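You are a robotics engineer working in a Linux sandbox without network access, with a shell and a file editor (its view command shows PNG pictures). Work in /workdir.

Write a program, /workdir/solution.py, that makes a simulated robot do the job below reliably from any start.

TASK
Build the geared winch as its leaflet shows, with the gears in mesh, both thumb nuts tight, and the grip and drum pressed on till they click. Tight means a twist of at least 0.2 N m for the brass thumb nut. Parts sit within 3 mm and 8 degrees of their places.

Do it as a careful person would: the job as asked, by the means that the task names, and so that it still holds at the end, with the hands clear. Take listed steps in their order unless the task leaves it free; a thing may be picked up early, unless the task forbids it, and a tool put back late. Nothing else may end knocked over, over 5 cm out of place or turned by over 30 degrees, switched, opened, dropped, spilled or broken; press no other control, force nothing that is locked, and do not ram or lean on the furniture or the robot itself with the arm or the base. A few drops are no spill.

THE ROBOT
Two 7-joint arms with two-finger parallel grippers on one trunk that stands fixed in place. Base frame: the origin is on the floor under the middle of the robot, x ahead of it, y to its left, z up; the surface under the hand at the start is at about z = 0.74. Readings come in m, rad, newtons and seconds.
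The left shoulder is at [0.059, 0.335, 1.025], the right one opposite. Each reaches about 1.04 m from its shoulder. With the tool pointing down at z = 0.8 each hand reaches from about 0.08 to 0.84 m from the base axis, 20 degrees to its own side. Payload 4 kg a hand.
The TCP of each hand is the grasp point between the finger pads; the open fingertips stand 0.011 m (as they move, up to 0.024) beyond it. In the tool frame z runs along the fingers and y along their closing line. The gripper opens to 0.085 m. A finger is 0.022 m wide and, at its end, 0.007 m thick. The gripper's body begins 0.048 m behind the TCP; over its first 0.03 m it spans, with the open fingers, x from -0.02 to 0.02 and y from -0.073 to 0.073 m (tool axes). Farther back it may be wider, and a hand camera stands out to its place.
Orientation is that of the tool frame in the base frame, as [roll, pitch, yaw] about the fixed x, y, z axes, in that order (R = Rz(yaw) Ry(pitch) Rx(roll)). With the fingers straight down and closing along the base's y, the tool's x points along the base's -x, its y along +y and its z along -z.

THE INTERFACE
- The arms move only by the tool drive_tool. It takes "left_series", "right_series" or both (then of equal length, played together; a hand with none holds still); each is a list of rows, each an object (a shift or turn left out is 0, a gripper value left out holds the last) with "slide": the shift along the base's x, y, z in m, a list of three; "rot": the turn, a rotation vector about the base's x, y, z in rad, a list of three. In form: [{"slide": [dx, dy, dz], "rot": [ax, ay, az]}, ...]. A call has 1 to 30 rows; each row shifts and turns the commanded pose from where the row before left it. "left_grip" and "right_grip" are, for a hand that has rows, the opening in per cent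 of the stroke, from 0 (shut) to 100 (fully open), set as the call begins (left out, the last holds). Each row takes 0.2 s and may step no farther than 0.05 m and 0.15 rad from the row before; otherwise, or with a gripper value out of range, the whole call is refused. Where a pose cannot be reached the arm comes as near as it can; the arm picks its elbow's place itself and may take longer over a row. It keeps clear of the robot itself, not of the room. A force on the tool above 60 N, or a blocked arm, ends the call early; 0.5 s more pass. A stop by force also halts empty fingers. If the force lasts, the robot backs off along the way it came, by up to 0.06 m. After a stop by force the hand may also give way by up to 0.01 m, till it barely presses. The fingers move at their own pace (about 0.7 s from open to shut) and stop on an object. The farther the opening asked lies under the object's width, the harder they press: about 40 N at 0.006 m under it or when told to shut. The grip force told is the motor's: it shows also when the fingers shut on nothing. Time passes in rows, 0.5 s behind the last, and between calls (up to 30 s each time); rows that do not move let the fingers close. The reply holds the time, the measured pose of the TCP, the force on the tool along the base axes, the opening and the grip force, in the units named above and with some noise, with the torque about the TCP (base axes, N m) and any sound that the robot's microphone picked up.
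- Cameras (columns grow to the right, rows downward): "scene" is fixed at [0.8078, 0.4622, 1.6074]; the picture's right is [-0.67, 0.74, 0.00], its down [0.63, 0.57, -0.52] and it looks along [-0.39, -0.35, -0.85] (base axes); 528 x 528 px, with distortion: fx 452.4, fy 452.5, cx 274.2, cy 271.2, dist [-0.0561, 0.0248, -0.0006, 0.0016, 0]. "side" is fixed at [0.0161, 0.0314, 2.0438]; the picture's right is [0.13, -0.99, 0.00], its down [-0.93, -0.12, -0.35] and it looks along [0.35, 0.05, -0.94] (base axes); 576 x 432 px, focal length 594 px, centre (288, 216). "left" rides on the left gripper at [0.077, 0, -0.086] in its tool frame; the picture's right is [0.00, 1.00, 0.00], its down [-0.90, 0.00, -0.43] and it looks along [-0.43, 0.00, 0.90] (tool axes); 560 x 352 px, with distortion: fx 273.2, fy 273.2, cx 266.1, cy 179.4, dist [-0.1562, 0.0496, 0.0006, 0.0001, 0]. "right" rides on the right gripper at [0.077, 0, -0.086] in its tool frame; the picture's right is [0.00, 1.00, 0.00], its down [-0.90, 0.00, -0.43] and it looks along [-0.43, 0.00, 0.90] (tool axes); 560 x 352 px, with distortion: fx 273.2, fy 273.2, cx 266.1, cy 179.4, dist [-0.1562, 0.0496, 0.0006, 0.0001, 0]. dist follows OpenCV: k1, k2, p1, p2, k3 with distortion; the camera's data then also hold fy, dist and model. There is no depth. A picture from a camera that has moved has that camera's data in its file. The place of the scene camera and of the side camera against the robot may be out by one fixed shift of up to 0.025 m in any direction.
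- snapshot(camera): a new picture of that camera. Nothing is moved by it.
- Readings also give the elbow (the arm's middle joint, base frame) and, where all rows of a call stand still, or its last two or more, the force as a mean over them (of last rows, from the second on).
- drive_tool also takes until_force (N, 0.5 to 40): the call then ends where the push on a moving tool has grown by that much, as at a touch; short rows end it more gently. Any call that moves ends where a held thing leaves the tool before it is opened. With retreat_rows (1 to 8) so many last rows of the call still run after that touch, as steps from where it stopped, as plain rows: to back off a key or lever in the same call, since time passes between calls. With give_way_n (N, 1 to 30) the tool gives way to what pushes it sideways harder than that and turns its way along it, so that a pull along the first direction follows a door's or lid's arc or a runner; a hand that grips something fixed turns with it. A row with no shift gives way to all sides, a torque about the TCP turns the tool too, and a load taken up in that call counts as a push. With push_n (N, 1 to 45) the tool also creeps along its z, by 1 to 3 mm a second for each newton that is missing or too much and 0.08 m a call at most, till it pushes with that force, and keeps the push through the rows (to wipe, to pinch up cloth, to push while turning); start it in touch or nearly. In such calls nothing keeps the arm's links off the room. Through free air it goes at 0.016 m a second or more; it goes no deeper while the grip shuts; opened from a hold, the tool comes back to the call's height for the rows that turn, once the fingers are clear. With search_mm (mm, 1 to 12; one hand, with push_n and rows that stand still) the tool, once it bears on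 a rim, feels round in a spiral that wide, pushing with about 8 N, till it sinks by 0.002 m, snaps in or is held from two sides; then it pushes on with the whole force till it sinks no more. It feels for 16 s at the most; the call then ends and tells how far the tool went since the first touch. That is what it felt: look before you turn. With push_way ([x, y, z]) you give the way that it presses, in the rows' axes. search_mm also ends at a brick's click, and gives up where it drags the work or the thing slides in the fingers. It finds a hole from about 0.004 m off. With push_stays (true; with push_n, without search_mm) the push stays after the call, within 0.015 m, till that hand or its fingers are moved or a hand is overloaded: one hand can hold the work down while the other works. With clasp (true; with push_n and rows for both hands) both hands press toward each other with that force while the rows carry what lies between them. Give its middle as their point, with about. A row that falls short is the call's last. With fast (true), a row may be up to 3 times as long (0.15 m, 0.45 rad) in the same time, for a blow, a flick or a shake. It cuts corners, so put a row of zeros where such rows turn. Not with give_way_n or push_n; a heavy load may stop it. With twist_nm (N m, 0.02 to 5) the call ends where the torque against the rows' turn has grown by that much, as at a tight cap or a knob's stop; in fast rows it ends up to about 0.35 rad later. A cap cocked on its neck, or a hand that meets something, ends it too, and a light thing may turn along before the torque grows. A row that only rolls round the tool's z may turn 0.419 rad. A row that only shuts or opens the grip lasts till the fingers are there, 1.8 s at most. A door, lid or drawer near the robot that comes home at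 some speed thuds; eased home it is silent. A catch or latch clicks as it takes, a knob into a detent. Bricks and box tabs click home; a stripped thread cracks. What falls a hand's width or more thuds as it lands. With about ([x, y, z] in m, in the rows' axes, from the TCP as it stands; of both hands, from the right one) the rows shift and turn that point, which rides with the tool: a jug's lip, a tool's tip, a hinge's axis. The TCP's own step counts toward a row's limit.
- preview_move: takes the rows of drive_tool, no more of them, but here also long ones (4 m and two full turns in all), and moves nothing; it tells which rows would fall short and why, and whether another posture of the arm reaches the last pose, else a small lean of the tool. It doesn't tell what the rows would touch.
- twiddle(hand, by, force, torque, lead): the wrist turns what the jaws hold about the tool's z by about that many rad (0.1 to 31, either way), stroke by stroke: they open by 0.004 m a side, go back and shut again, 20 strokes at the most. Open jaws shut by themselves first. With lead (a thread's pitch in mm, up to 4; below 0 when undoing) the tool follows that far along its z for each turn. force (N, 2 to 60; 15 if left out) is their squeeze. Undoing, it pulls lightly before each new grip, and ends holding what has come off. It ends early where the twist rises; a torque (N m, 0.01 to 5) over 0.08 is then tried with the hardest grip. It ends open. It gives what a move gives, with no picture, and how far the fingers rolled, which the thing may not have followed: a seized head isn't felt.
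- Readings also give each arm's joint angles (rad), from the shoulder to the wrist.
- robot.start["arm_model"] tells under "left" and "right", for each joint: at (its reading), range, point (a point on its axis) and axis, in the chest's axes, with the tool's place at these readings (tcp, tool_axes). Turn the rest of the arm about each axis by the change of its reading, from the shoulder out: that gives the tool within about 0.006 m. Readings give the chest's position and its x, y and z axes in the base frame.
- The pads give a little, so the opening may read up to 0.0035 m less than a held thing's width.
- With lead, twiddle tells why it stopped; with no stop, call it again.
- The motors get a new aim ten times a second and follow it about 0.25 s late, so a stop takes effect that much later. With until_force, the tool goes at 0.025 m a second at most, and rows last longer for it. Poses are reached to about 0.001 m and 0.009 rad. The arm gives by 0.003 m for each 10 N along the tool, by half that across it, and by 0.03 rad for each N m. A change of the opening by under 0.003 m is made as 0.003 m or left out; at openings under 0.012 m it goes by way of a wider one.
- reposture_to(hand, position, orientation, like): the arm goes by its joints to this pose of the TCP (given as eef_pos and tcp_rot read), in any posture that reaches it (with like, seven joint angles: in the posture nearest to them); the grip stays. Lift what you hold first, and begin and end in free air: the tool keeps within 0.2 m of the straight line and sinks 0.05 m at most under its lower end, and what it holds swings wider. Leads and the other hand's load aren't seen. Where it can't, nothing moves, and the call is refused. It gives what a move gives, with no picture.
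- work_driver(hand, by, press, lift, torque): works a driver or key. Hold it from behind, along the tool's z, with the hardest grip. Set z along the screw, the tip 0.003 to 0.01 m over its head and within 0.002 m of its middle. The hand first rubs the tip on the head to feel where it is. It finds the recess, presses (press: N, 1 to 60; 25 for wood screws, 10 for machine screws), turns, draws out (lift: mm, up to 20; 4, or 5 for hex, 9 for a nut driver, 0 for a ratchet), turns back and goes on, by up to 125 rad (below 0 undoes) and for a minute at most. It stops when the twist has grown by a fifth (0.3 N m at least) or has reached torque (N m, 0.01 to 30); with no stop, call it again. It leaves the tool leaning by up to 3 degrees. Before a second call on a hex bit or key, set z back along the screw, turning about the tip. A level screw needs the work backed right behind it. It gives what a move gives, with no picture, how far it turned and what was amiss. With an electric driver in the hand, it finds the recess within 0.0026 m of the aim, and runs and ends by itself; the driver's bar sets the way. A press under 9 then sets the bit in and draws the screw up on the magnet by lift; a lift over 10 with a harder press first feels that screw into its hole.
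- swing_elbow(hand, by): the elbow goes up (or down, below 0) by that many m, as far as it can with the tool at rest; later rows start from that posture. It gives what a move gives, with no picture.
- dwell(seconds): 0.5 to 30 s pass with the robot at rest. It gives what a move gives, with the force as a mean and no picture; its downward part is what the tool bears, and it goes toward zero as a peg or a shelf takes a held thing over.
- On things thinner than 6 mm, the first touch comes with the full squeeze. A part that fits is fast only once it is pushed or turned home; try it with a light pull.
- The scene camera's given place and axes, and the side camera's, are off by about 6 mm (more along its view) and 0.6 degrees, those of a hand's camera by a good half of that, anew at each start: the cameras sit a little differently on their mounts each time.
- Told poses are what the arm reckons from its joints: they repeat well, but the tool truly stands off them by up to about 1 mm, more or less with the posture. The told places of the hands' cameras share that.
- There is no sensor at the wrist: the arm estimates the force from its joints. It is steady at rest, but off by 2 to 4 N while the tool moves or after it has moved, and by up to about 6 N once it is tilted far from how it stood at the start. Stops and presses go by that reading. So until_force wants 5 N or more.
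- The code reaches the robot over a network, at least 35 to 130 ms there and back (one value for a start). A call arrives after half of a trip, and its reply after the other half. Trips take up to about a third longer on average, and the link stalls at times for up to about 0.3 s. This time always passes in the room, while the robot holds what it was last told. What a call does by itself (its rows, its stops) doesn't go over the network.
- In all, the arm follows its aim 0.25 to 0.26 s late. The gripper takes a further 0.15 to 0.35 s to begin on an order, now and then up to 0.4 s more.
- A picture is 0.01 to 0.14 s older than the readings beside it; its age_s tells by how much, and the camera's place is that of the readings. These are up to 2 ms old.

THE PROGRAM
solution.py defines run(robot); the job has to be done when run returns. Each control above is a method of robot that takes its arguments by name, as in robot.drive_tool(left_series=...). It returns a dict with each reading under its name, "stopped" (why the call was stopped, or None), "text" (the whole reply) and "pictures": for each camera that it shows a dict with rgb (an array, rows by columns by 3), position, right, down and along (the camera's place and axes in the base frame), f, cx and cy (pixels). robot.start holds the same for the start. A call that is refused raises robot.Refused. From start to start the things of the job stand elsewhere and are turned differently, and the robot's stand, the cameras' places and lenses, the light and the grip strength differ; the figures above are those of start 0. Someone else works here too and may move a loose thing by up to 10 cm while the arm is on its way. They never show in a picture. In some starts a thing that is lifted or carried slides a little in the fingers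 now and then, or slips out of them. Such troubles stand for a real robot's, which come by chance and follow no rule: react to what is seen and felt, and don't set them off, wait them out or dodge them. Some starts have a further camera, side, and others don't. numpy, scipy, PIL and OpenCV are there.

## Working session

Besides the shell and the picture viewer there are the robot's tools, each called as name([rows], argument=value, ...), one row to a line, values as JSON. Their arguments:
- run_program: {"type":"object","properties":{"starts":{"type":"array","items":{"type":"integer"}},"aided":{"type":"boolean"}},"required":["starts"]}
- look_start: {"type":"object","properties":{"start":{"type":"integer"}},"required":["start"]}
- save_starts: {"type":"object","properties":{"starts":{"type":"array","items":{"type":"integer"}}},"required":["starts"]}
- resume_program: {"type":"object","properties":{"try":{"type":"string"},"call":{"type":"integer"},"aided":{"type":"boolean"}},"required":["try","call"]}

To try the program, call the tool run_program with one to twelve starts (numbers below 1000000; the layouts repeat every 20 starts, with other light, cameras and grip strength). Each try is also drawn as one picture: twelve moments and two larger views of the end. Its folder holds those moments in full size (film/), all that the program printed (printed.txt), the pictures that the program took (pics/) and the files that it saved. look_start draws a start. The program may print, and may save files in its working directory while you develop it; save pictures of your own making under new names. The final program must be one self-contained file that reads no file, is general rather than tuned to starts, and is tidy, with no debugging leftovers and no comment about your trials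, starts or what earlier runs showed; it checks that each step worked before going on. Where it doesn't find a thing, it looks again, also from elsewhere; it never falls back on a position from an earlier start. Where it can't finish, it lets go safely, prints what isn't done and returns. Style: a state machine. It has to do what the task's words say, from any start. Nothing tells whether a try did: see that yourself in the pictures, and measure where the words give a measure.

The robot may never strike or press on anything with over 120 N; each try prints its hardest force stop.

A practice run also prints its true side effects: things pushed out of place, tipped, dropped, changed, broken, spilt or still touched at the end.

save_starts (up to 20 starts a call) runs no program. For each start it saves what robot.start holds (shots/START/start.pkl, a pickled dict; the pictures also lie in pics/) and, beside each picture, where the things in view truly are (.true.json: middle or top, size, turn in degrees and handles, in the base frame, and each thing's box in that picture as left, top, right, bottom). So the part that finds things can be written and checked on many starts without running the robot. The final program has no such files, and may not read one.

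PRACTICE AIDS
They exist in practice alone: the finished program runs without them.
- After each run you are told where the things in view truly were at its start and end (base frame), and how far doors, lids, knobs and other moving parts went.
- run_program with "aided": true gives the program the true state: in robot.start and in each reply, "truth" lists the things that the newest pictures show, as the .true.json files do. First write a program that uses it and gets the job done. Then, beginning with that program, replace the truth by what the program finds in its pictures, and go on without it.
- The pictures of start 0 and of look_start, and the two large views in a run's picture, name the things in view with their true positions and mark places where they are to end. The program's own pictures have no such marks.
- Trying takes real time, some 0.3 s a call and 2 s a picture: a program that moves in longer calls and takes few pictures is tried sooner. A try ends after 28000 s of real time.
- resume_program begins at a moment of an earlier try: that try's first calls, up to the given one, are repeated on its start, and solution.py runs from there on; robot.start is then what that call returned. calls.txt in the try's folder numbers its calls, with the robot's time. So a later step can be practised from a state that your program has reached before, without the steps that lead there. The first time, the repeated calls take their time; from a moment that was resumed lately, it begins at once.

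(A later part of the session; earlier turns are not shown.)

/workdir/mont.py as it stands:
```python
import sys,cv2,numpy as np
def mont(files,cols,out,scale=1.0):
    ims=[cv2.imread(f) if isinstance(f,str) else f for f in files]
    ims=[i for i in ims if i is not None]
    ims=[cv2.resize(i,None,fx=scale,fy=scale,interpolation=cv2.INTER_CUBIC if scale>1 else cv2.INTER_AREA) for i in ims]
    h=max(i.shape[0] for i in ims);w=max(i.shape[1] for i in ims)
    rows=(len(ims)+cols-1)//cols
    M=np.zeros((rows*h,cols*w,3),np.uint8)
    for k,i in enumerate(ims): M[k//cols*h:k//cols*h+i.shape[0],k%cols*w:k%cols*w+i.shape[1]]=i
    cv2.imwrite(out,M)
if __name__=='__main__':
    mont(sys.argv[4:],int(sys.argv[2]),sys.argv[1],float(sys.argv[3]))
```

View /workdir/v/a.png

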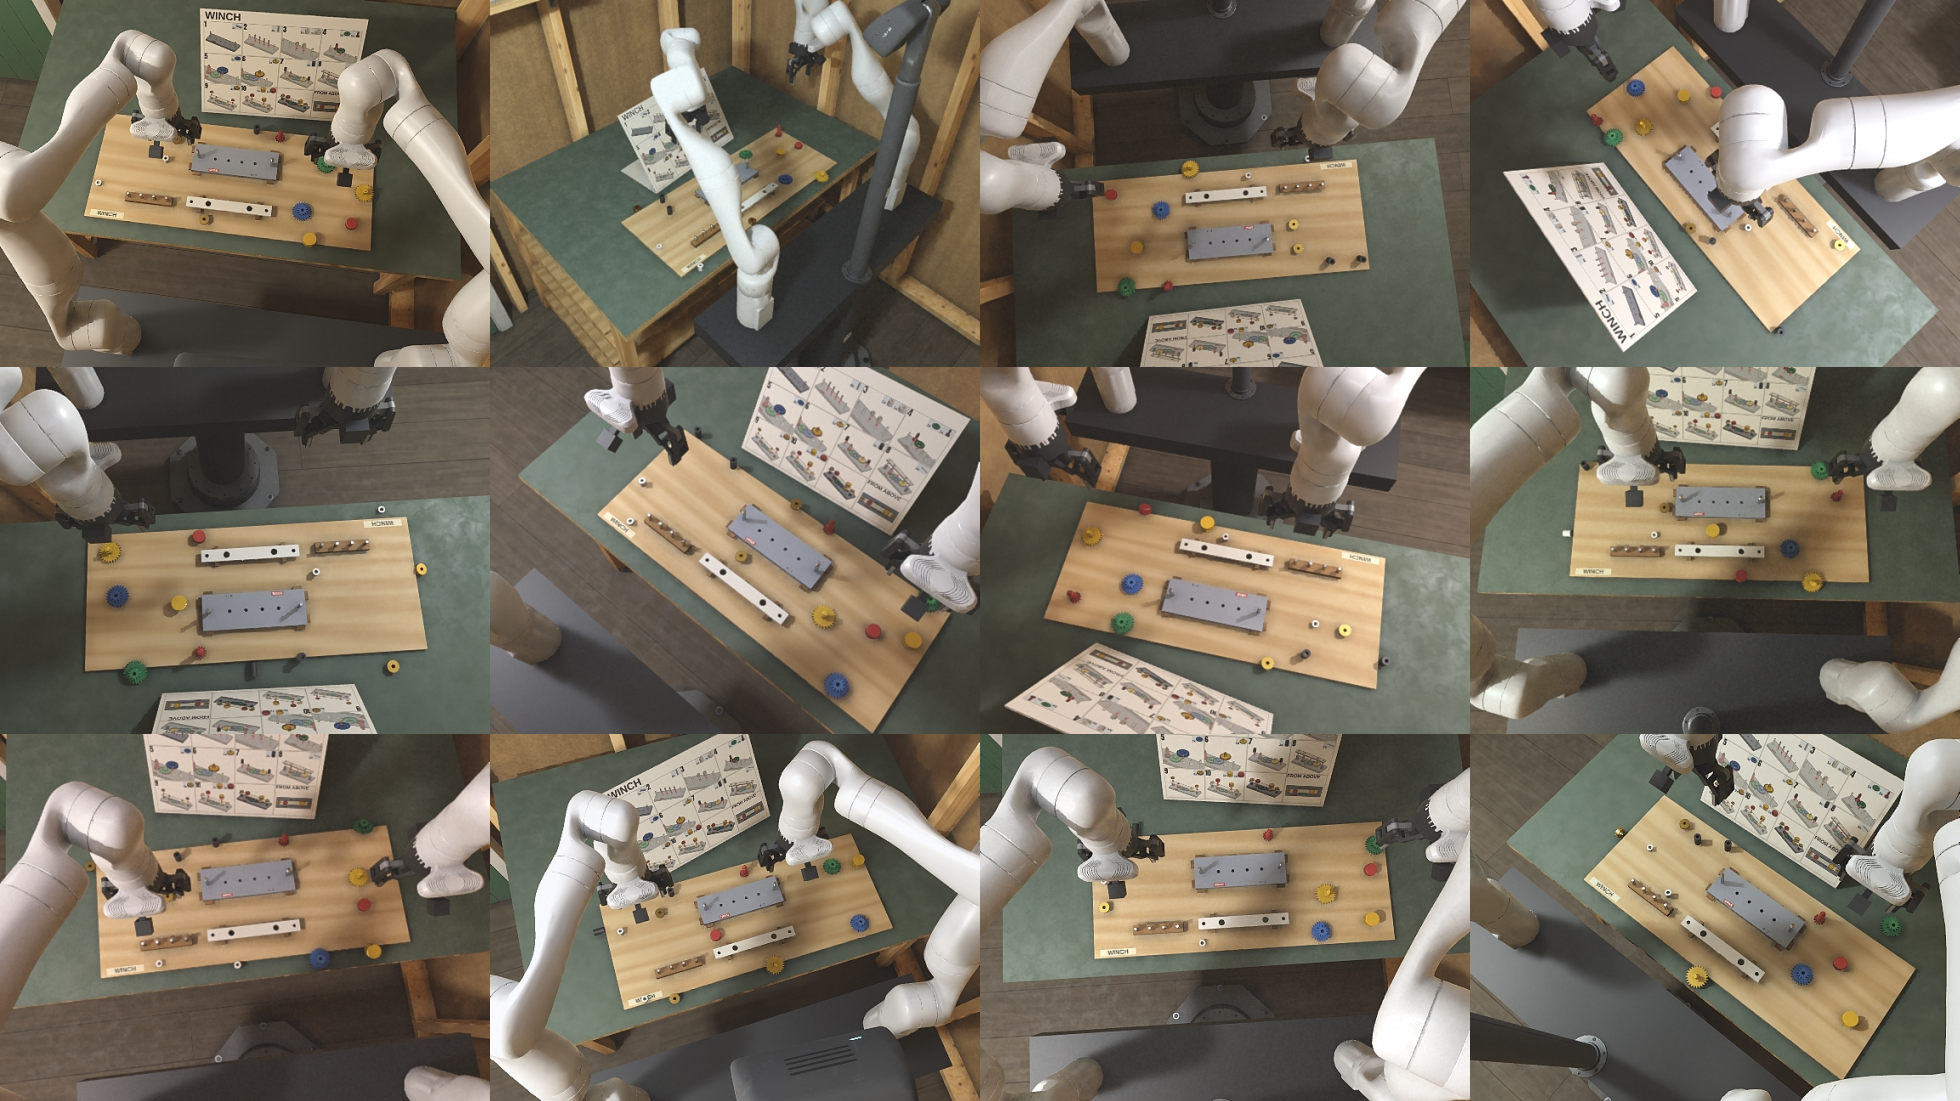

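View /workdir/v/b.png

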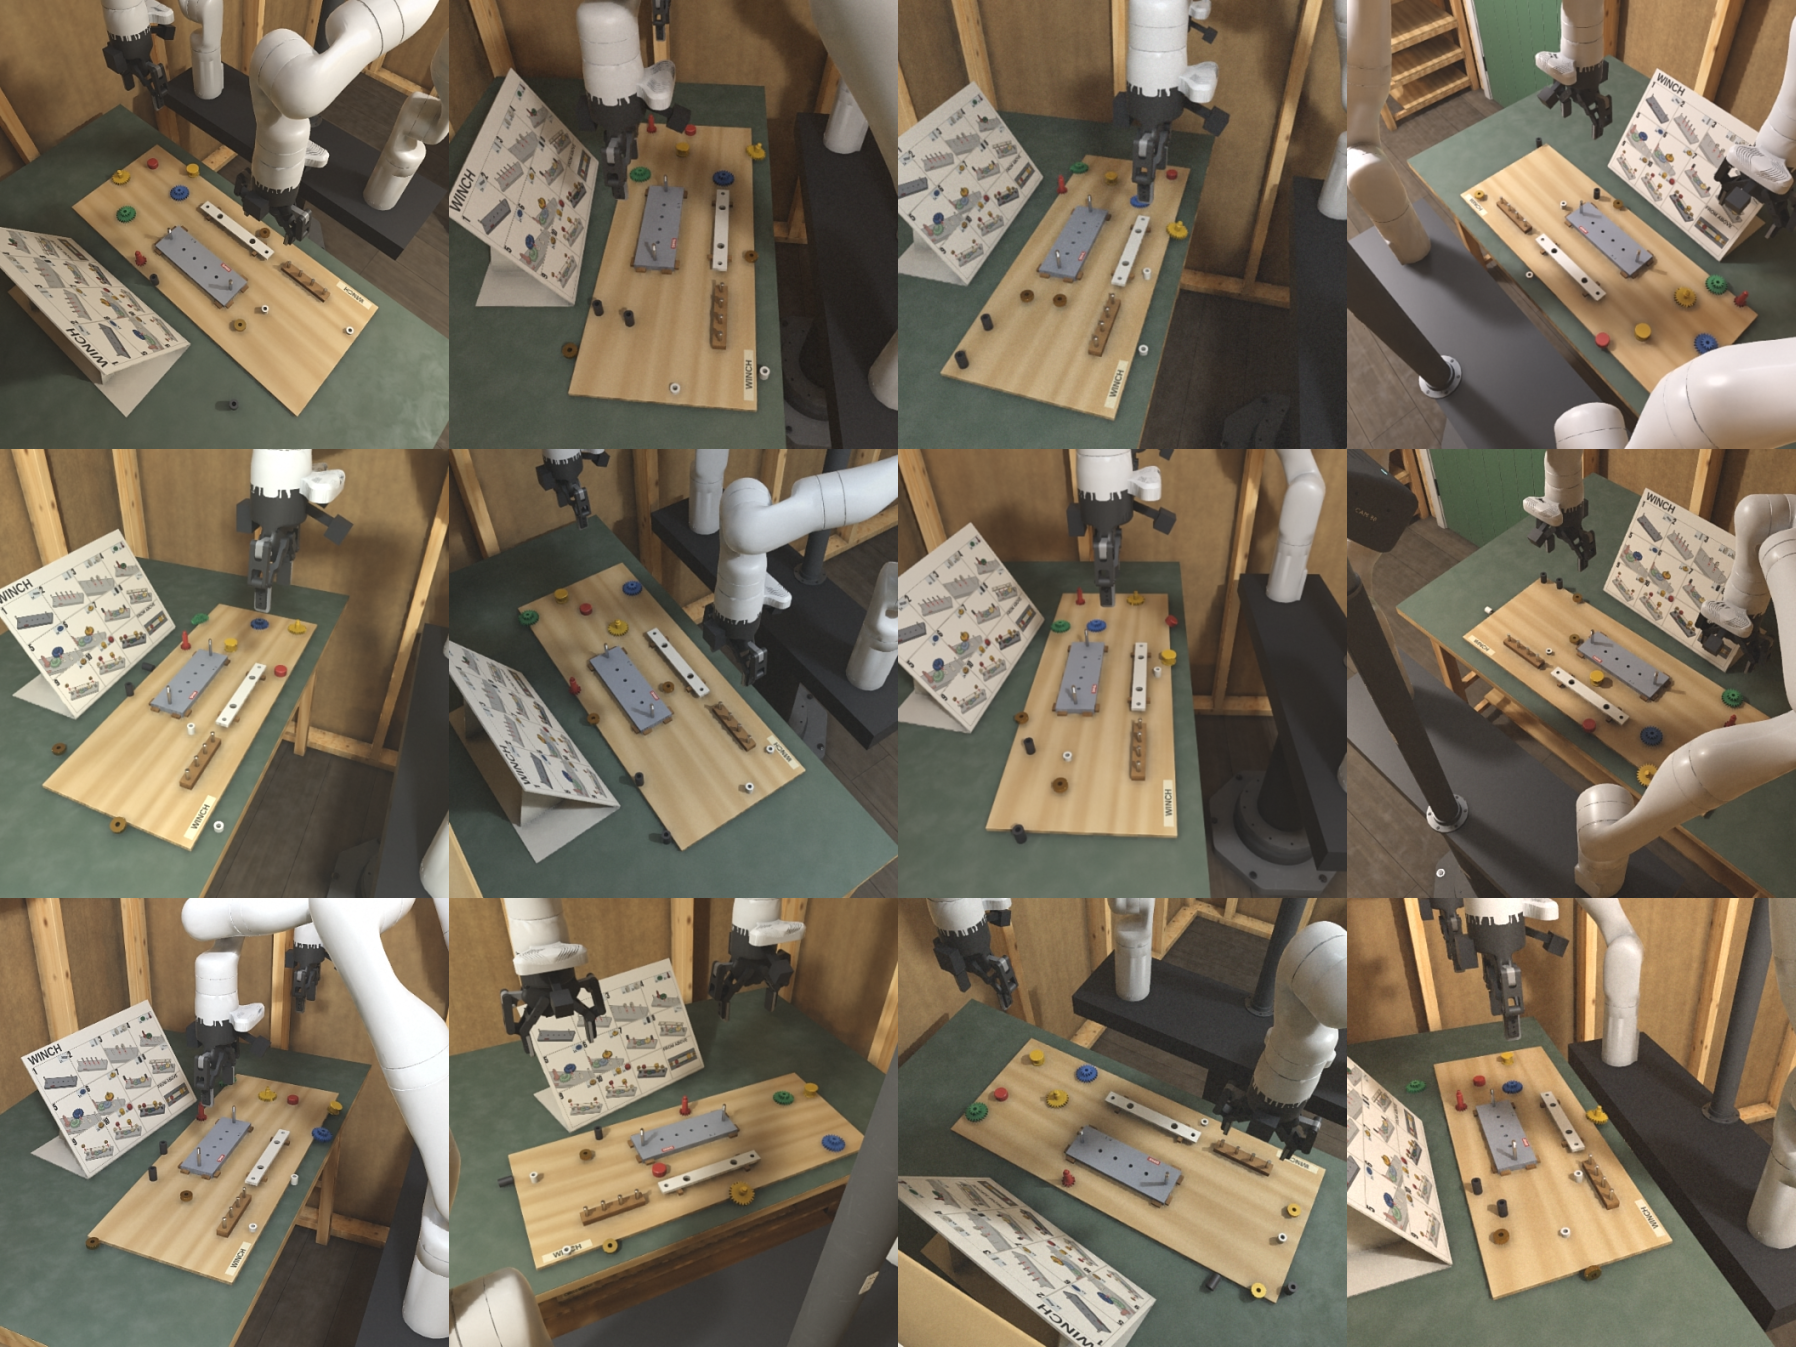

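```bash
cd /workdir; python3 - <<'E'
import json,glob,pickle
for s in range(20):
    T={}
    for f in glob.glob(f'shots/{s}/pics/*.true.json'):
        for t in json.load(open(f))['things']:
            T[(t['name'],tuple(t['centre']))]=t
    b=[t for t in T.values() if t['name']=='winch bridge'][0]
    print('== ',s,'bridge',b['centre'],b['yaw'], 'axles', sorted((round(t['centre'][0]-b['centre'][0],3),round(t['centre'][1]-b['centre'][1],3)) for t in T.values() if t['name']=='steel axle')[0])
    for k in sorted(T):
        t=T[k]
        if t['tilt']>0 or abs(t['foot_top_z'][0]-.749)>.002 and t['name']!='winch bridge': print('   ',t['name'],t['centre'],'rel',[round(t['centre'][i]-b['centre'][i],3) for i in (0,1)],t['yaw'],'tilt',t['tilt'],t['foot_top_z'], {k:v for k,v in t.items() if k not in('name','centre','size','yaw','tilt','foot_top_z','box')})
E
cat > solution.py <<'E'
import numpy as np
from scipy.spatial.transform import Rotation as Ro
def pose(r,h): return np.array(r[h+'_eef_pos']),Ro.from_euler('xyz',r[h+'_tcp_rot'])
def go(robot,r,h,p,R,step=0.04):
    p0,R0=pose(r,h); d=np.array(p)-p0; w=(R*R0.inv()).as_rotvec()
    n=int(max(1,np.ceil(np.linalg.norm(d)/step),np.ceil(np.linalg.norm(w)/0.14)))
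    rows=[{'slide':list(d/n),'rot':list(w/n)}]*n
    for i in range(0,n,30):
        r=robot.drive_tool(**{h+'_series':rows[i:i+30]})
    print(r['text'])
    return r
def run(robot):
    r=robot.start
    D=Ro.from_euler('xyz',[np.pi,0,np.pi])
    r=go(robot,r,'right',[0.45,-0.35,1.07],D)
    R=Ro.from_euler('y',-0.35)*D
    for y in (0.2,0.115,0.03):
      for x,z in((0.73,0.93),(0.76,1.02)):
        r=go(robot,r,'left',[x,y,z],R)
        print(list(r['pictures']))
        s=robot.snapshot(camera='left')
    print(s.keys())
E
```

```text
==  0 bridge [0.415, 0.115, 0.761] -90.0 axles (-0.005, 0.164)
    bridge pillar [0.724, 0.387, 0.754] rel [0.309, 0.272] 171.0 tilt 0 [0.74, 0.769] {}
==  1 bridge [0.365, 0.015, 0.761] -90.0 axles (-0.005, 0.164)
    brass thumb nut [0.62, 0.32, 0.746] rel [0.255, 0.305] 131.0 tilt 0 [0.74, 0.753] {}
    tall spacer [0.282, 0.331, 0.749] rel [-0.083, 0.316] 83.0 tilt 0 [0.74, 0.758] {}
    yellow output gear [0.283, -0.258, 0.762] rel [-0.082, -0.273] 6.0 tilt 16 [0.739, 0.785] {}
==  2 bridge [0.515, -0.035, 0.761] -90.0 axles (-0.005, 0.164)
    short spacer [0.431, 0.207, 0.744] rel [-0.084, 0.242] -162.0 tilt 0 [0.74, 0.749] {}
    yellow output gear [0.43, -0.131, 0.762] rel [-0.085, -0.096] 168.0 tilt 14 [0.739, 0.785] {}
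==  3 bridge [0.315, 0.015, 0.761] -90.0 axles (-0.005, 0.164)
    bridge pillar [0.535, 0.407, 0.754] rel [0.22, 0.392] 35.0 tilt 0 [0.74, 0.769] {}
    short spacer [0.233, 0.066, 0.744] rel [-0.082, 0.051] -127.0 tilt 0 [0.74, 0.749] {}
==  4 bridge [0.515, 0.065, 0.761] -90.0 axles (-0.005, 0.164)
    brass thumb nut [0.575, 0.457, 0.748] rel [0.06, 0.392] 74.0 tilt 16 [0.738, 0.759] {}
    brass thumb nut [0.787, 0.362, 0.746] rel [0.272, 0.297] -35.0 tilt 0 [0.74, 0.753] {}
    bridge pillar [0.774, 0.055, 0.749] rel [0.259, -0.01] 89.0 tilt 90 [0.74, 0.757] {}
    green double gear [0.764, -0.203, 0.755] rel [0.249, -0.268] -53.0 tilt 16 [0.737, 0.773] {}
    short spacer [0.423, 0.388, 0.744] rel [-0.092, 0.323] 37.0 tilt 180 [0.74, 0.749] {}
==  5 bridge [0.415, 0.065, 0.761] -90.0 axles (-0.005, 0.164)
    bridge pillar [0.666, 0.409, 0.754] rel [0.251, 0.344] 13.0 tilt 0 [0.74, 0.769] {}
==  6 bridge [0.465, 0.065, 0.761] -90.0 axles (-0.005, 0.164)
    bridge pillar [0.644, 0.456, 0.754] rel [0.179, 0.391] 36.0 tilt 0 [0.74, 0.769] {}
    red drive grip [0.389, -0.161, 0.755] rel [-0.076, -0.226] 60.0 tilt 33 [0.736, 0.773] {}
==  7 bridge [0.365, -0.035, 0.761] -90.0 axles (-0.005, 0.164)
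    tall spacer [0.407, 0.362, 0.748] rel [0.042, 0.397] -180.0 tilt 90 [0.737, 0.758] {}
    yellow output gear [0.289, -0.27, 0.764] rel [-0.076, -0.235] 158.0 tilt 20 [0.737, 0.79] {}
==  8 bridge [0.465, 0.015, 0.761] -90.0 axles (-0.005, 0.164)
    blue double gear [0.379, -0.136, 0.754] rel [-0.086, -0.151] 118.0 tilt 13 [0.738, 0.77] {}
    brass thumb nut [0.682, 0.409, 0.746] rel [0.217, 0.394] 6.0 tilt 0 [0.74, 0.753] {}
    green double gear [0.708, -0.302, 0.757] rel [0.243, -0.317] -51.0 tilt 21 [0.736, 0.778] {}
    tall spacer [0.387, 0.064, 0.749] rel [-0.078, 0.049] -96.0 tilt 0 [0.74, 0.758] {}
==  9 bridge [0.365, -0.085, 0.761] -90.0 axles (-0.005, 0.164)
    brass thumb nut [0.285, 0.162, 0.749] rel [-0.08, 0.247] -24.0 tilt 17 [0.737, 0.76] {}
    bridge pillar [0.527, 0.311, 0.749] rel [0.162, 0.396] 1.0 tilt 90 [0.736, 0.761] {}
    yellow output gear [0.288, -0.118, 0.764] rel [-0.077, -0.033] 32.0 tilt 20 [0.737, 0.791] {}
==  10 bridge [0.415, -0.085, 0.761] -90.0 axles (-0.005, 0.164)
    bridge pillar [0.619, 0.309, 0.754] rel [0.204, 0.394] -47.0 tilt 0 [0.74, 0.769] {}
    bridge pillar [0.674, 0.18, 0.749] rel [0.259, 0.265] 82.0 tilt 90 [0.74, 0.757] {}
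==  11 bridge [0.315, -0.085, 0.761] -90.0 axles (-0.005, 0.164)
    brass thumb nut [0.397, 0.308, 0.752] rel [0.082, 0.393] -179.0 tilt 90 [0.736, 0.769] {}
    green double gear [0.61, -0.368, 0.748] rel [0.295, -0.283] -10.0 tilt 0 [0.74, 0.757] {}
    yellow output gear [0.226, -0.08, 0.761] rel [-0.089, 0.005] -47.0 tilt 13 [0.738, 0.785] {}
==  12 bridge [0.465, -0.085, 0.761] -90.0 axles (-0.005, 0.164)
    blue double gear [0.387, -0.288, 0.755] rel [-0.078, -0.203] -95.0 tilt 17 [0.739, 0.771] {}
    green double gear [0.722, -0.375, 0.754] rel [0.257, -0.29] -115.0 tilt 13 [0.738, 0.77] {}
    short spacer [0.503, 0.31, 0.748] rel [0.038, 0.395] 180.0 tilt 90 [0.74, 0.755] {}
    yellow output gear [0.379, -0.387, 0.761] rel [-0.086, -0.302] -125.0 tilt 14 [0.738, 0.785] {}
==  13 bridge [0.465, -0.035, 0.761] -90.0 axles (-0.005, 0.164)
==  14 bridge [0.415, 0.115, 0.761] -90.0 axles (-0.005, 0.164)
    brass thumb nut [0.662, 0.501, 0.749] rel [0.247, 0.386] 66.0 tilt 18 [0.737, 0.76] {}
==  15 bridge [0.415, 0.015, 0.761] -90.0 axles (-0.005, 0.164)
    blue double gear [0.336, 0.083, 0.755] rel [-0.079, 0.068] 83.0 tilt 16 [0.739, 0.771] {}
    brass thumb nut [0.531, 0.403, 0.751] rel [0.116, 0.388] 25.0 tilt 46 [0.733, 0.768] {}
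    brass thumb nut [0.706, 0.298, 0.746] rel [0.291, 0.283] 118.0 tilt 0 [0.74, 0.753] {}
==  16 bridge [0.315, 0.015, 0.761] -90.0 axles (-0.005, 0.164)
    brass thumb nut [0.238, 0.161, 0.751] rel [-0.077, 0.146] 140.0 tilt 47 [0.734, 0.768] {}
    green double gear [0.576, -0.296, 0.753] rel [0.261, -0.311] 28.0 tilt 12 [0.738, 0.769] {}
    short spacer [0.231, 0.291, 0.748] rel [-0.084, 0.276] 94.0 tilt 90 [0.738, 0.758] {}
==  17 bridge [0.365, 0.115, 0.761] -90.0 axles (-0.005, 0.164)
    red drive grip [0.286, 0.063, 0.754] rel [-0.079, -0.052] -92.0 tilt 27 [0.74, 0.768] {}
==  18 bridge [0.415, 0.065, 0.761] -90.0 axles (-0.005, 0.164)
==  19 bridge [0.515, -0.035, 0.761] -90.0 axles (-0.005, 0.164)
```

run_program(starts=[0], aided=true)

```text
start 0: the program ran to its end; ended at 12 s after 13 calls; force stops 0; side effects: none; picture: runs/002_start0/film.png
truly, at the start (base frame, m): steel axle middle [0.41, 0.381, 0.768], turned -90.0 degrees; steel axle middle [0.41, 0.347, 0.768], turned -90.0 degrees; steel axle middle [0.41, 0.313, 0.768], turned -90.0 degrees; steel axle middle [0.41, 0.279, 0.768], turned -90.0 degrees; short spacer middle [0.439, 0.475, 0.753], turned 92.0 degrees; tall spacer middle [0.529, 0.305, 0.758], turned -94.0 degrees; red drive pinion middle [0.635, 0.001, 0.774], turned 75.0 degrees; green double gear middle [0.571, -0.133, 0.757], turned 103.0 degrees; blue double gear middle [0.428, -0.079, 0.757], turned -61.0 degrees; yellow output gear middle [0.501, -0.24, 0.765], turned -114.0 degrees; bridge pillar middle [0.724, 0.387, 0.754], turned 171.0 degrees; bridge pillar middle [0.648, 0.068, 0.763], turned 56.0 degrees; winch bridge middle [0.415, 0.115, 0.761], turned -90.0 degrees; brass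 thumb nut middle [0.372, 0.175, 0.755], turned 160.0 degrees; brass thumb nut middle [0.593, 0.287, 0.755], turned -178.0 degrees; red drive grip middle [0.409, -0.21, 0.757], turned 78.0 degrees
truly, at the end (base frame, m): steel axle middle [0.41, 0.381, 0.768], turned -90.0 degrees; steel axle middle [0.41, 0.347, 0.768], turned -90.0 degrees; steel axle middle [0.41, 0.313, 0.768], turned -90.0 degrees; steel axle middle [0.41, 0.279, 0.768], turned -90.0 degrees; short spacer middle [0.439, 0.475, 0.753], turned 92.0 degrees; tall spacer middle [0.529, 0.305, 0.758], turned -94.0 degrees; red drive pinion middle [0.635, 0.001, 0.774], turned 75.0 degrees; green double gear middle [0.571, -0.133, 0.757], turned 103.0 degrees; blue double gear middle [0.428, -0.079, 0.757], turned -61.0 degrees; yellow output gear middle [0.501, -0.24, 0.765], turned -114.0 degrees; bridge pillar middle [0.724, 0.387, 0.754], turned 171.0 degrees; bridge pillar middle [0.648, 0.068, 0.763], turned 56.0 degrees; winch bridge middle [0.415, 0.115, 0.761], turned -90.0 degrees; brass thumb nut middle [0.372, 0.175, 0.755], turned 160.0 degrees; brass thumb nut middle [0.593, 0.287, 0.755], turned -178.0 degrees; red drive grip middle [0.409, -0.21, 0.757], turned 78.0 degrees
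0.0002, -0.0001, 1.025]
chest axes: [[1.0, 0.0, 0.0], [0.0, 1.0, 0.0], [0.0, 0.0, 1.0]]
[]
time: 8.4
left_eef_pos: [0.7596, 0.1144, 1.0192]
left_tcp_rot: [3.138, 0.344, 3.131]
left_ft_force: [1.4, 0.2, -4.1]
left_wrist_torque: [-0.06, 0.22, -0.11]
left_opening: 0.0851
left_finger_force: 0.2
left_joint angles: [0.227, 0.89, -0.405, 0.665, 0.471, 1.319, 2.662]
left_elbow: [0.378, 0.2629, 1.291]
right_eef_pos: [0.4501, -0.3498, 1.0706]
right_tcp_rot: [-3.142, 0.0, 3.14]
right_ft_force: [1.0, 0.0, 1.1]
right_wrist_torque: [0.28, 0.05, -0.04]
right_opening: 0.0851
right_finger_force: 0.1
right_joint angles: [-0.499, 0.241, -0.572, 1.545, 0.131, 1.396, 3.058]
right_elbow: [0.142, -0.3819, 1.434]
left joints allow a turn about the tool's z of: [0.349, -6.109]
chest position: [0.0003, -0.0001, 1.025]
chest axes: [[1.0, 0.0, -0.0001], [0.0, 1.0, 0.0], [0.0001, 0.0, 1.0]]
[]
time: 9.9
left_eef_pos: [0.7309, 0.031, 0.9304]
left_tcp_rot: [3.14, 0.351, -3.14]
left_ft_force: [3.1, -0.2, -1.2]
left_wrist_torque: [0.08, 0.38, -0.17]
left_opening: 0.0851
left_finger_force: 0.0
left_joint angles: [0.356, 0.935, -0.36, 0.857, 0.52, 1.114, 2.438]
left_elbow: [0.378, 0.2181, 1.276]
right_eef_pos: [0.4501, -0.3498, 1.0705]
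right_tcp_rot: [-3.142, -0.002, 3.14]
right_ft_force: [0.7, 0.0, 0.9]
right_wrist_torque: [0.28, 0.03, 0.0]
right_opening: 0.0851
right_finger_force: 0.1
right_joint angles: [-0.499, 0.241, -0.572, 1.543, 0.131, 1.396, 3.058]
right_elbow: [0.142, -0.3819, 1.434]
left joints allow a turn about the tool's z of: [0.698, -6.109]
chest position: [0.0002, -0.0001, 1.025]
chest axes: [[1.0, 0.0, 0.0], [0.0, 1.0, 0.0], [0.0, 0.0, 1.0]]
[]
time: 11.4
left_eef_pos: [0.7594, 0.0287, 1.0201]
left_tcp_rot: [-3.14, 0.347, -3.142]
left_ft_force: [3.8, -0.2, -2.2]
left_wrist_torque: [-0.22, 0.54, -0.11]
left_opening: 0.0851
left_finger_force: 0.1
left_joint angles: [0.412, 1.038, -0.367, 0.332, 0.496, 1.489, 2.621]
left_elbow: [0.3931, 0.19, 1.24]
right_eef_pos: [0.4501, -0.3499, 1.0706]
right_tcp_rot: [-3.142, 0.0, 3.14]
right_ft_force: [0.5, -0.1, 0.7]
right_wrist_torque: [0.25, -0.05, -0.03]
right_opening: 0.0851
right_finger_force: 0.0
right_joint angles: [-0.499, 0.241, -0.572, 1.543, 0.131, 1.396, 3.058]
right_elbow: [0.142, -0.3819, 1.434]
left joints allow a turn about the tool's z of: [0.349, -5.76]
chest position: [0.0002, -0.0001, 1.025]
chest axes: [[1.0, 0.0, 0.0], [0.0, 1.0, 0.0], [0.0, 0.0, 1.0]]
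[]
dict_keys(['stopped', 'text', 'taken', 'truth', 'pictures'])
```

```bash
cd /workdir; ls -R runs/002_start0 | head -50; cat runs/002_start0/calls.txt; python3 mont.py v/a.png 2 1.7 runs/002_start0/pics/0*_left.png
```

```text
runs/002_start0:
calls.txt
film
film.png
pics
printed.txt
solution.py

runs/002_start0/film:
00_0s.png
01_0s.png
02_6s.png
03_6s.png
04_6s.png
05_6s.png
06_11s.png
07_11s.png
08_11s.png
09_11s.png
10_12s.png
11_12s.png

runs/002_start0/pics:
000_left.json
000_left.png
000_right.json
000_right.png
000_scene.json
000_scene.png
000_side.json
000_side.png
003_left.json
003_left.png
006_left.json
006_left.png
008_left.json
008_left.png
010_left.json
010_left.png
012_left.json
012_left.png
015_left.json
015_left.png
1 2.1 s drive_tool
2 4.1 s drive_tool
3 4.2 s snapshot
4 5.5 s drive_tool
5 5.7 s snapshot
6 7.1 s drive_tool
7 7.2 s snapshot
8 8.4 s drive_tool
9 8.5 s snapshot
10 9.9 s drive_tool
11 10.0 s snapshot
12 11.4 s drive_tool
13 11.5 s snapshot
```

View /workdir/v/a.png

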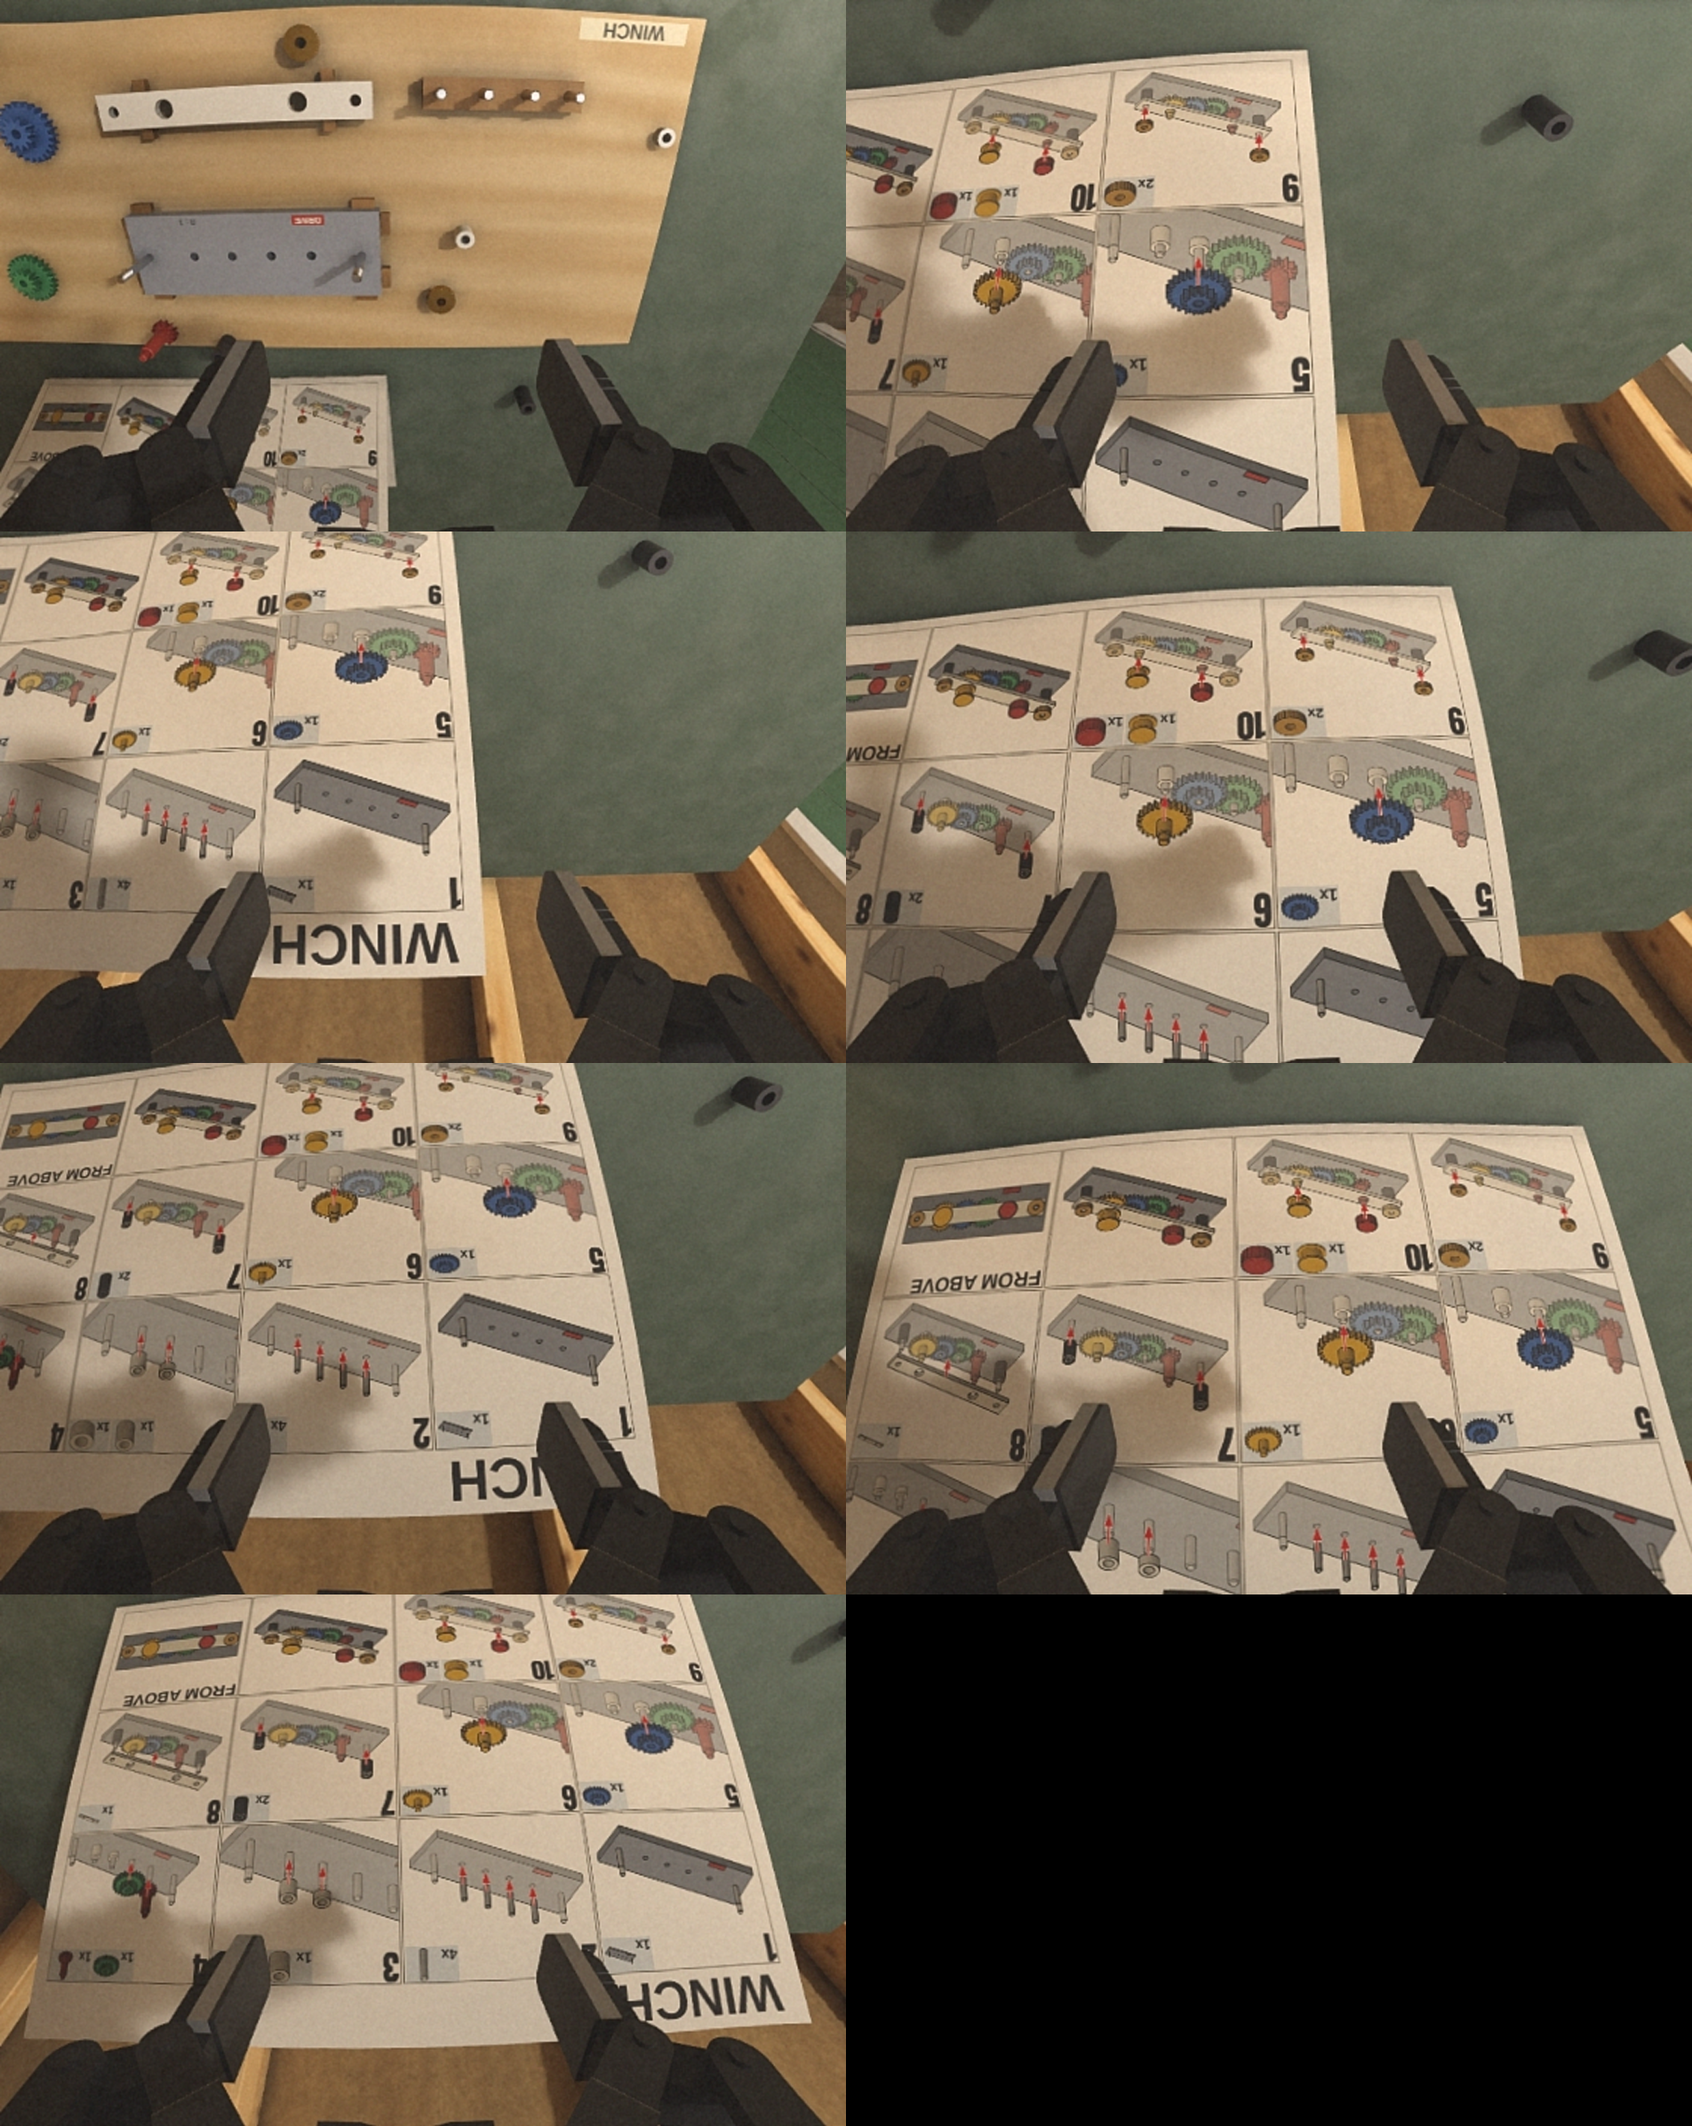

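View /workdir/runs/002_start0/film.png

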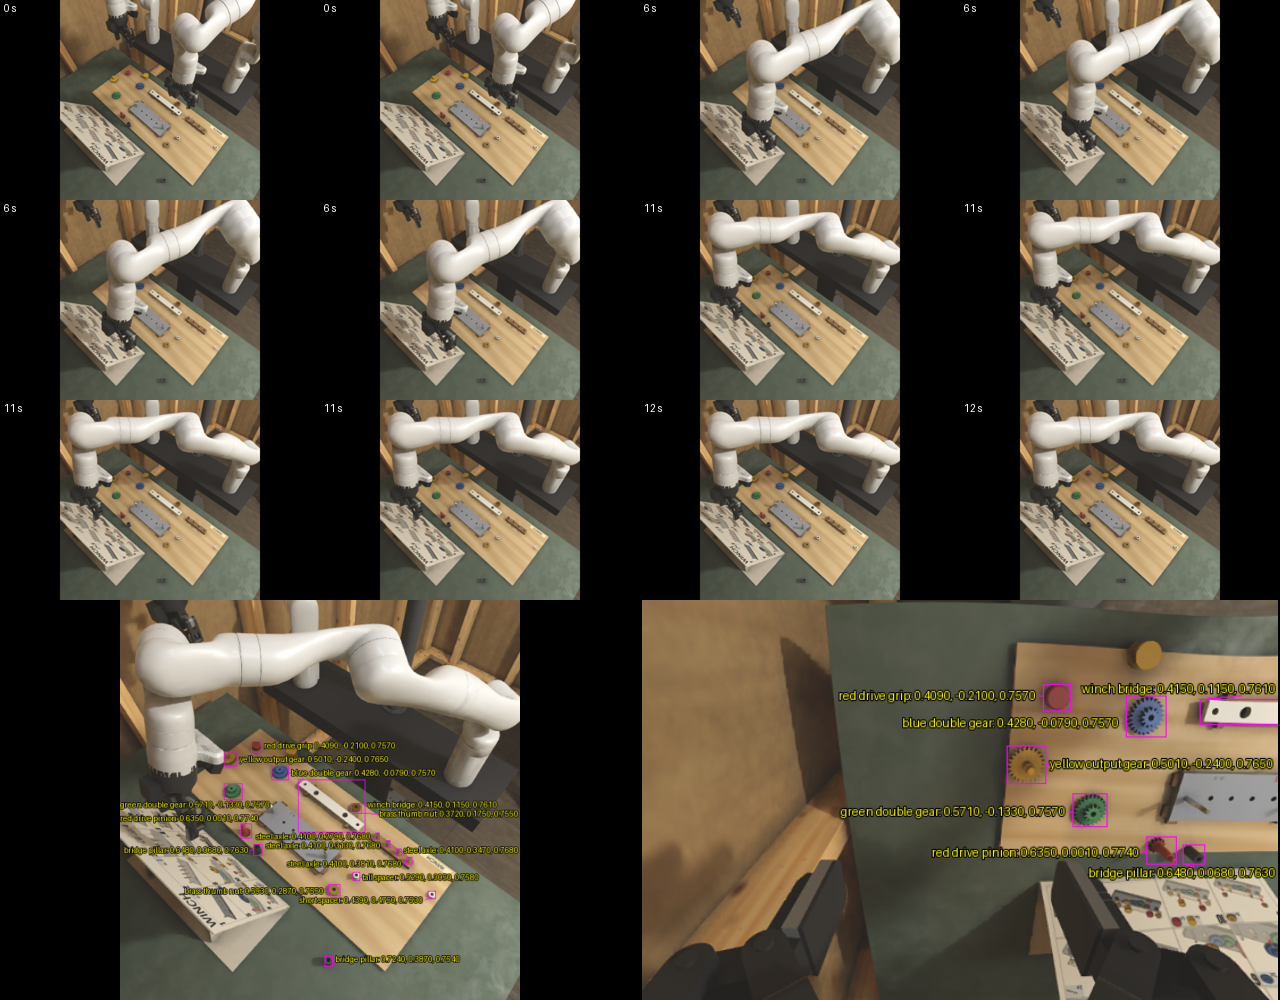

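```bash
cd /workdir; cat > devlib.py <<'E'
import numpy as np, pickle, time
from scipy.spatial.transform import Rotation as Ro
np.set_printoptions(precision=4,suppress=True,linewidth=200)
D=Ro.from_euler('xyz',[np.pi,0,np.pi])
def ori(yaw,pitch=0): return Ro.from_euler('z',np.radians(yaw))*Ro.from_euler('y',np.radians(pitch))*D
class Dev:
    def __init__(s,robot):
        s.robot=robot; s.r=robot.start; s.shots=[]; s.yaw={'left':0,'right':0}
    def pose(s,h): return np.array(s.r[h+'_eef_pos']),Ro.from_euler('xyz',s.r[h+'_tcp_rot'])
    def go(s,h,p,yaw,pitch=0,step=0.04,**kw):
        while abs(yaw-s.yaw[h])>150:
            s.go(h,s.pose(h)[0],s.yaw[h]+np.sign(yaw-s.yaw[h])*120)
        R=ori(yaw,pitch)
        p0,R0=s.pose(h); d=np.array(p)-p0; w=(R*R0.inv()).as_rotvec()
        n=int(max(1,np.ceil(np.linalg.norm(d)/step),np.ceil(np.linalg.norm(w)/0.14)))
        rows=[{'slide':[float(x) for x in d/n],'rot':[float(x) for x in w/n]}]*n
        for i in range(0,n,30):
            s.r=s.robot.drive_tool(**{h+'_series':rows[i:i+30]},**kw)
        s.yaw[h]=yaw
        p1,R1=s.pose(h)
        print('go',h,np.array(p),yaw,pitch,'err mm',(p1-p)*1e3,(R1*R.inv()).as_rotvec(),s.r['stopped'],s.r[h+'_ft_force'],s.r[h+'_joint angles'])
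    def still(s,h,n=1,**kw):
        s.r=s.robot.drive_tool(**{h+'_series':[{}]*n},**kw)
        print('still',s.r['time'],s.pose(h)[0],s.r[h+'_tcp_rot'],s.r[h+'_ft_force'],s.r[h+'_opening'])
    def snap(s,h,tag=''):
        q=s.robot.snapshot(camera=h)
        s.shots.append(dict(tag=tag,hand=h,pic=q['pictures'][h],pos=s.r[h+'_eef_pos'],rot=s.r[h+'_tcp_rot'],truth=q.get('truth'),opening=s.r[h+'_opening']))
        return q
    def save(s): pickle.dump(s.shots,open('shots.pkl','wb'))
E
cat devlib.py > solution.py; cat >> solution.py <<'E'
def run(robot):
    d=Dev(robot)
    d.go('right',[0.45,-0.35,1.0],90)
    d.go('left',[0.55,0.115,0.9],90)
    d.go('left',[0.55,0.115,0.83],90)
    for i in range(3): d.still('left')
    for i in range(4): d.go('left',[0.55,0.115,0.83],90)
    q=d.snap('left','plate'); print(q['text'],q['taken'],{k:v for k,v in q['pictures']['left'].items() if k!='rgb'})
    for y in (180,270):
        d.go('left',[0.55,0.115,0.83],y); d.still('left'); d.snap('left','plate')
    d.go('left',[0.55,0.2,0.83],180,-30); d.snap('left','plate')
    d.go('left',[0.41,0.33,0.83],180); d.snap('left','rack')
    d.go('left',[0.41,0.33,0.82],180,-35); d.snap('left','rack')
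    d.go('left',[0.41,0.115,0.83],180); d.snap('left','bridge')
    d.go('left',[0.38,0.175,0.80],180,-35); d.snap('left','bridge')
    d.go('left',[0.58,0.295,0.83],180)
    d.go('left',[0.56,0.295,0.79],180); d.snap('left','nut')
    d.go('left',[0.55,0.295,0.79],180,-40); d.snap('left','nut')
    d.go('left',[0.45,0.35,1.0],180)
    for p in ([0.55,-0.133,0.795],[0.41,-0.079,0.795],[0.48,-0.24,0.81],[0.39,-0.21,0.795],[0.33,-0.1,0.80]):
        d.go('right',[p[0],p[1],0.85],180)
        d.go('right',p,180); d.snap('right')
        d.go('right',p,180,-40); d.snap('right')
        d.go('right',[p[0],p[1],0.85],180)
    d.go('right',[0.635,0.02,0.85],90)
    d.go('right',[0.635,0.02,0.82],90); d.snap('right')
    d.go('right',[0.635,0.02,0.82],90,-45); d.snap('right')
    d.save()
E
```

```text
(no output)
```

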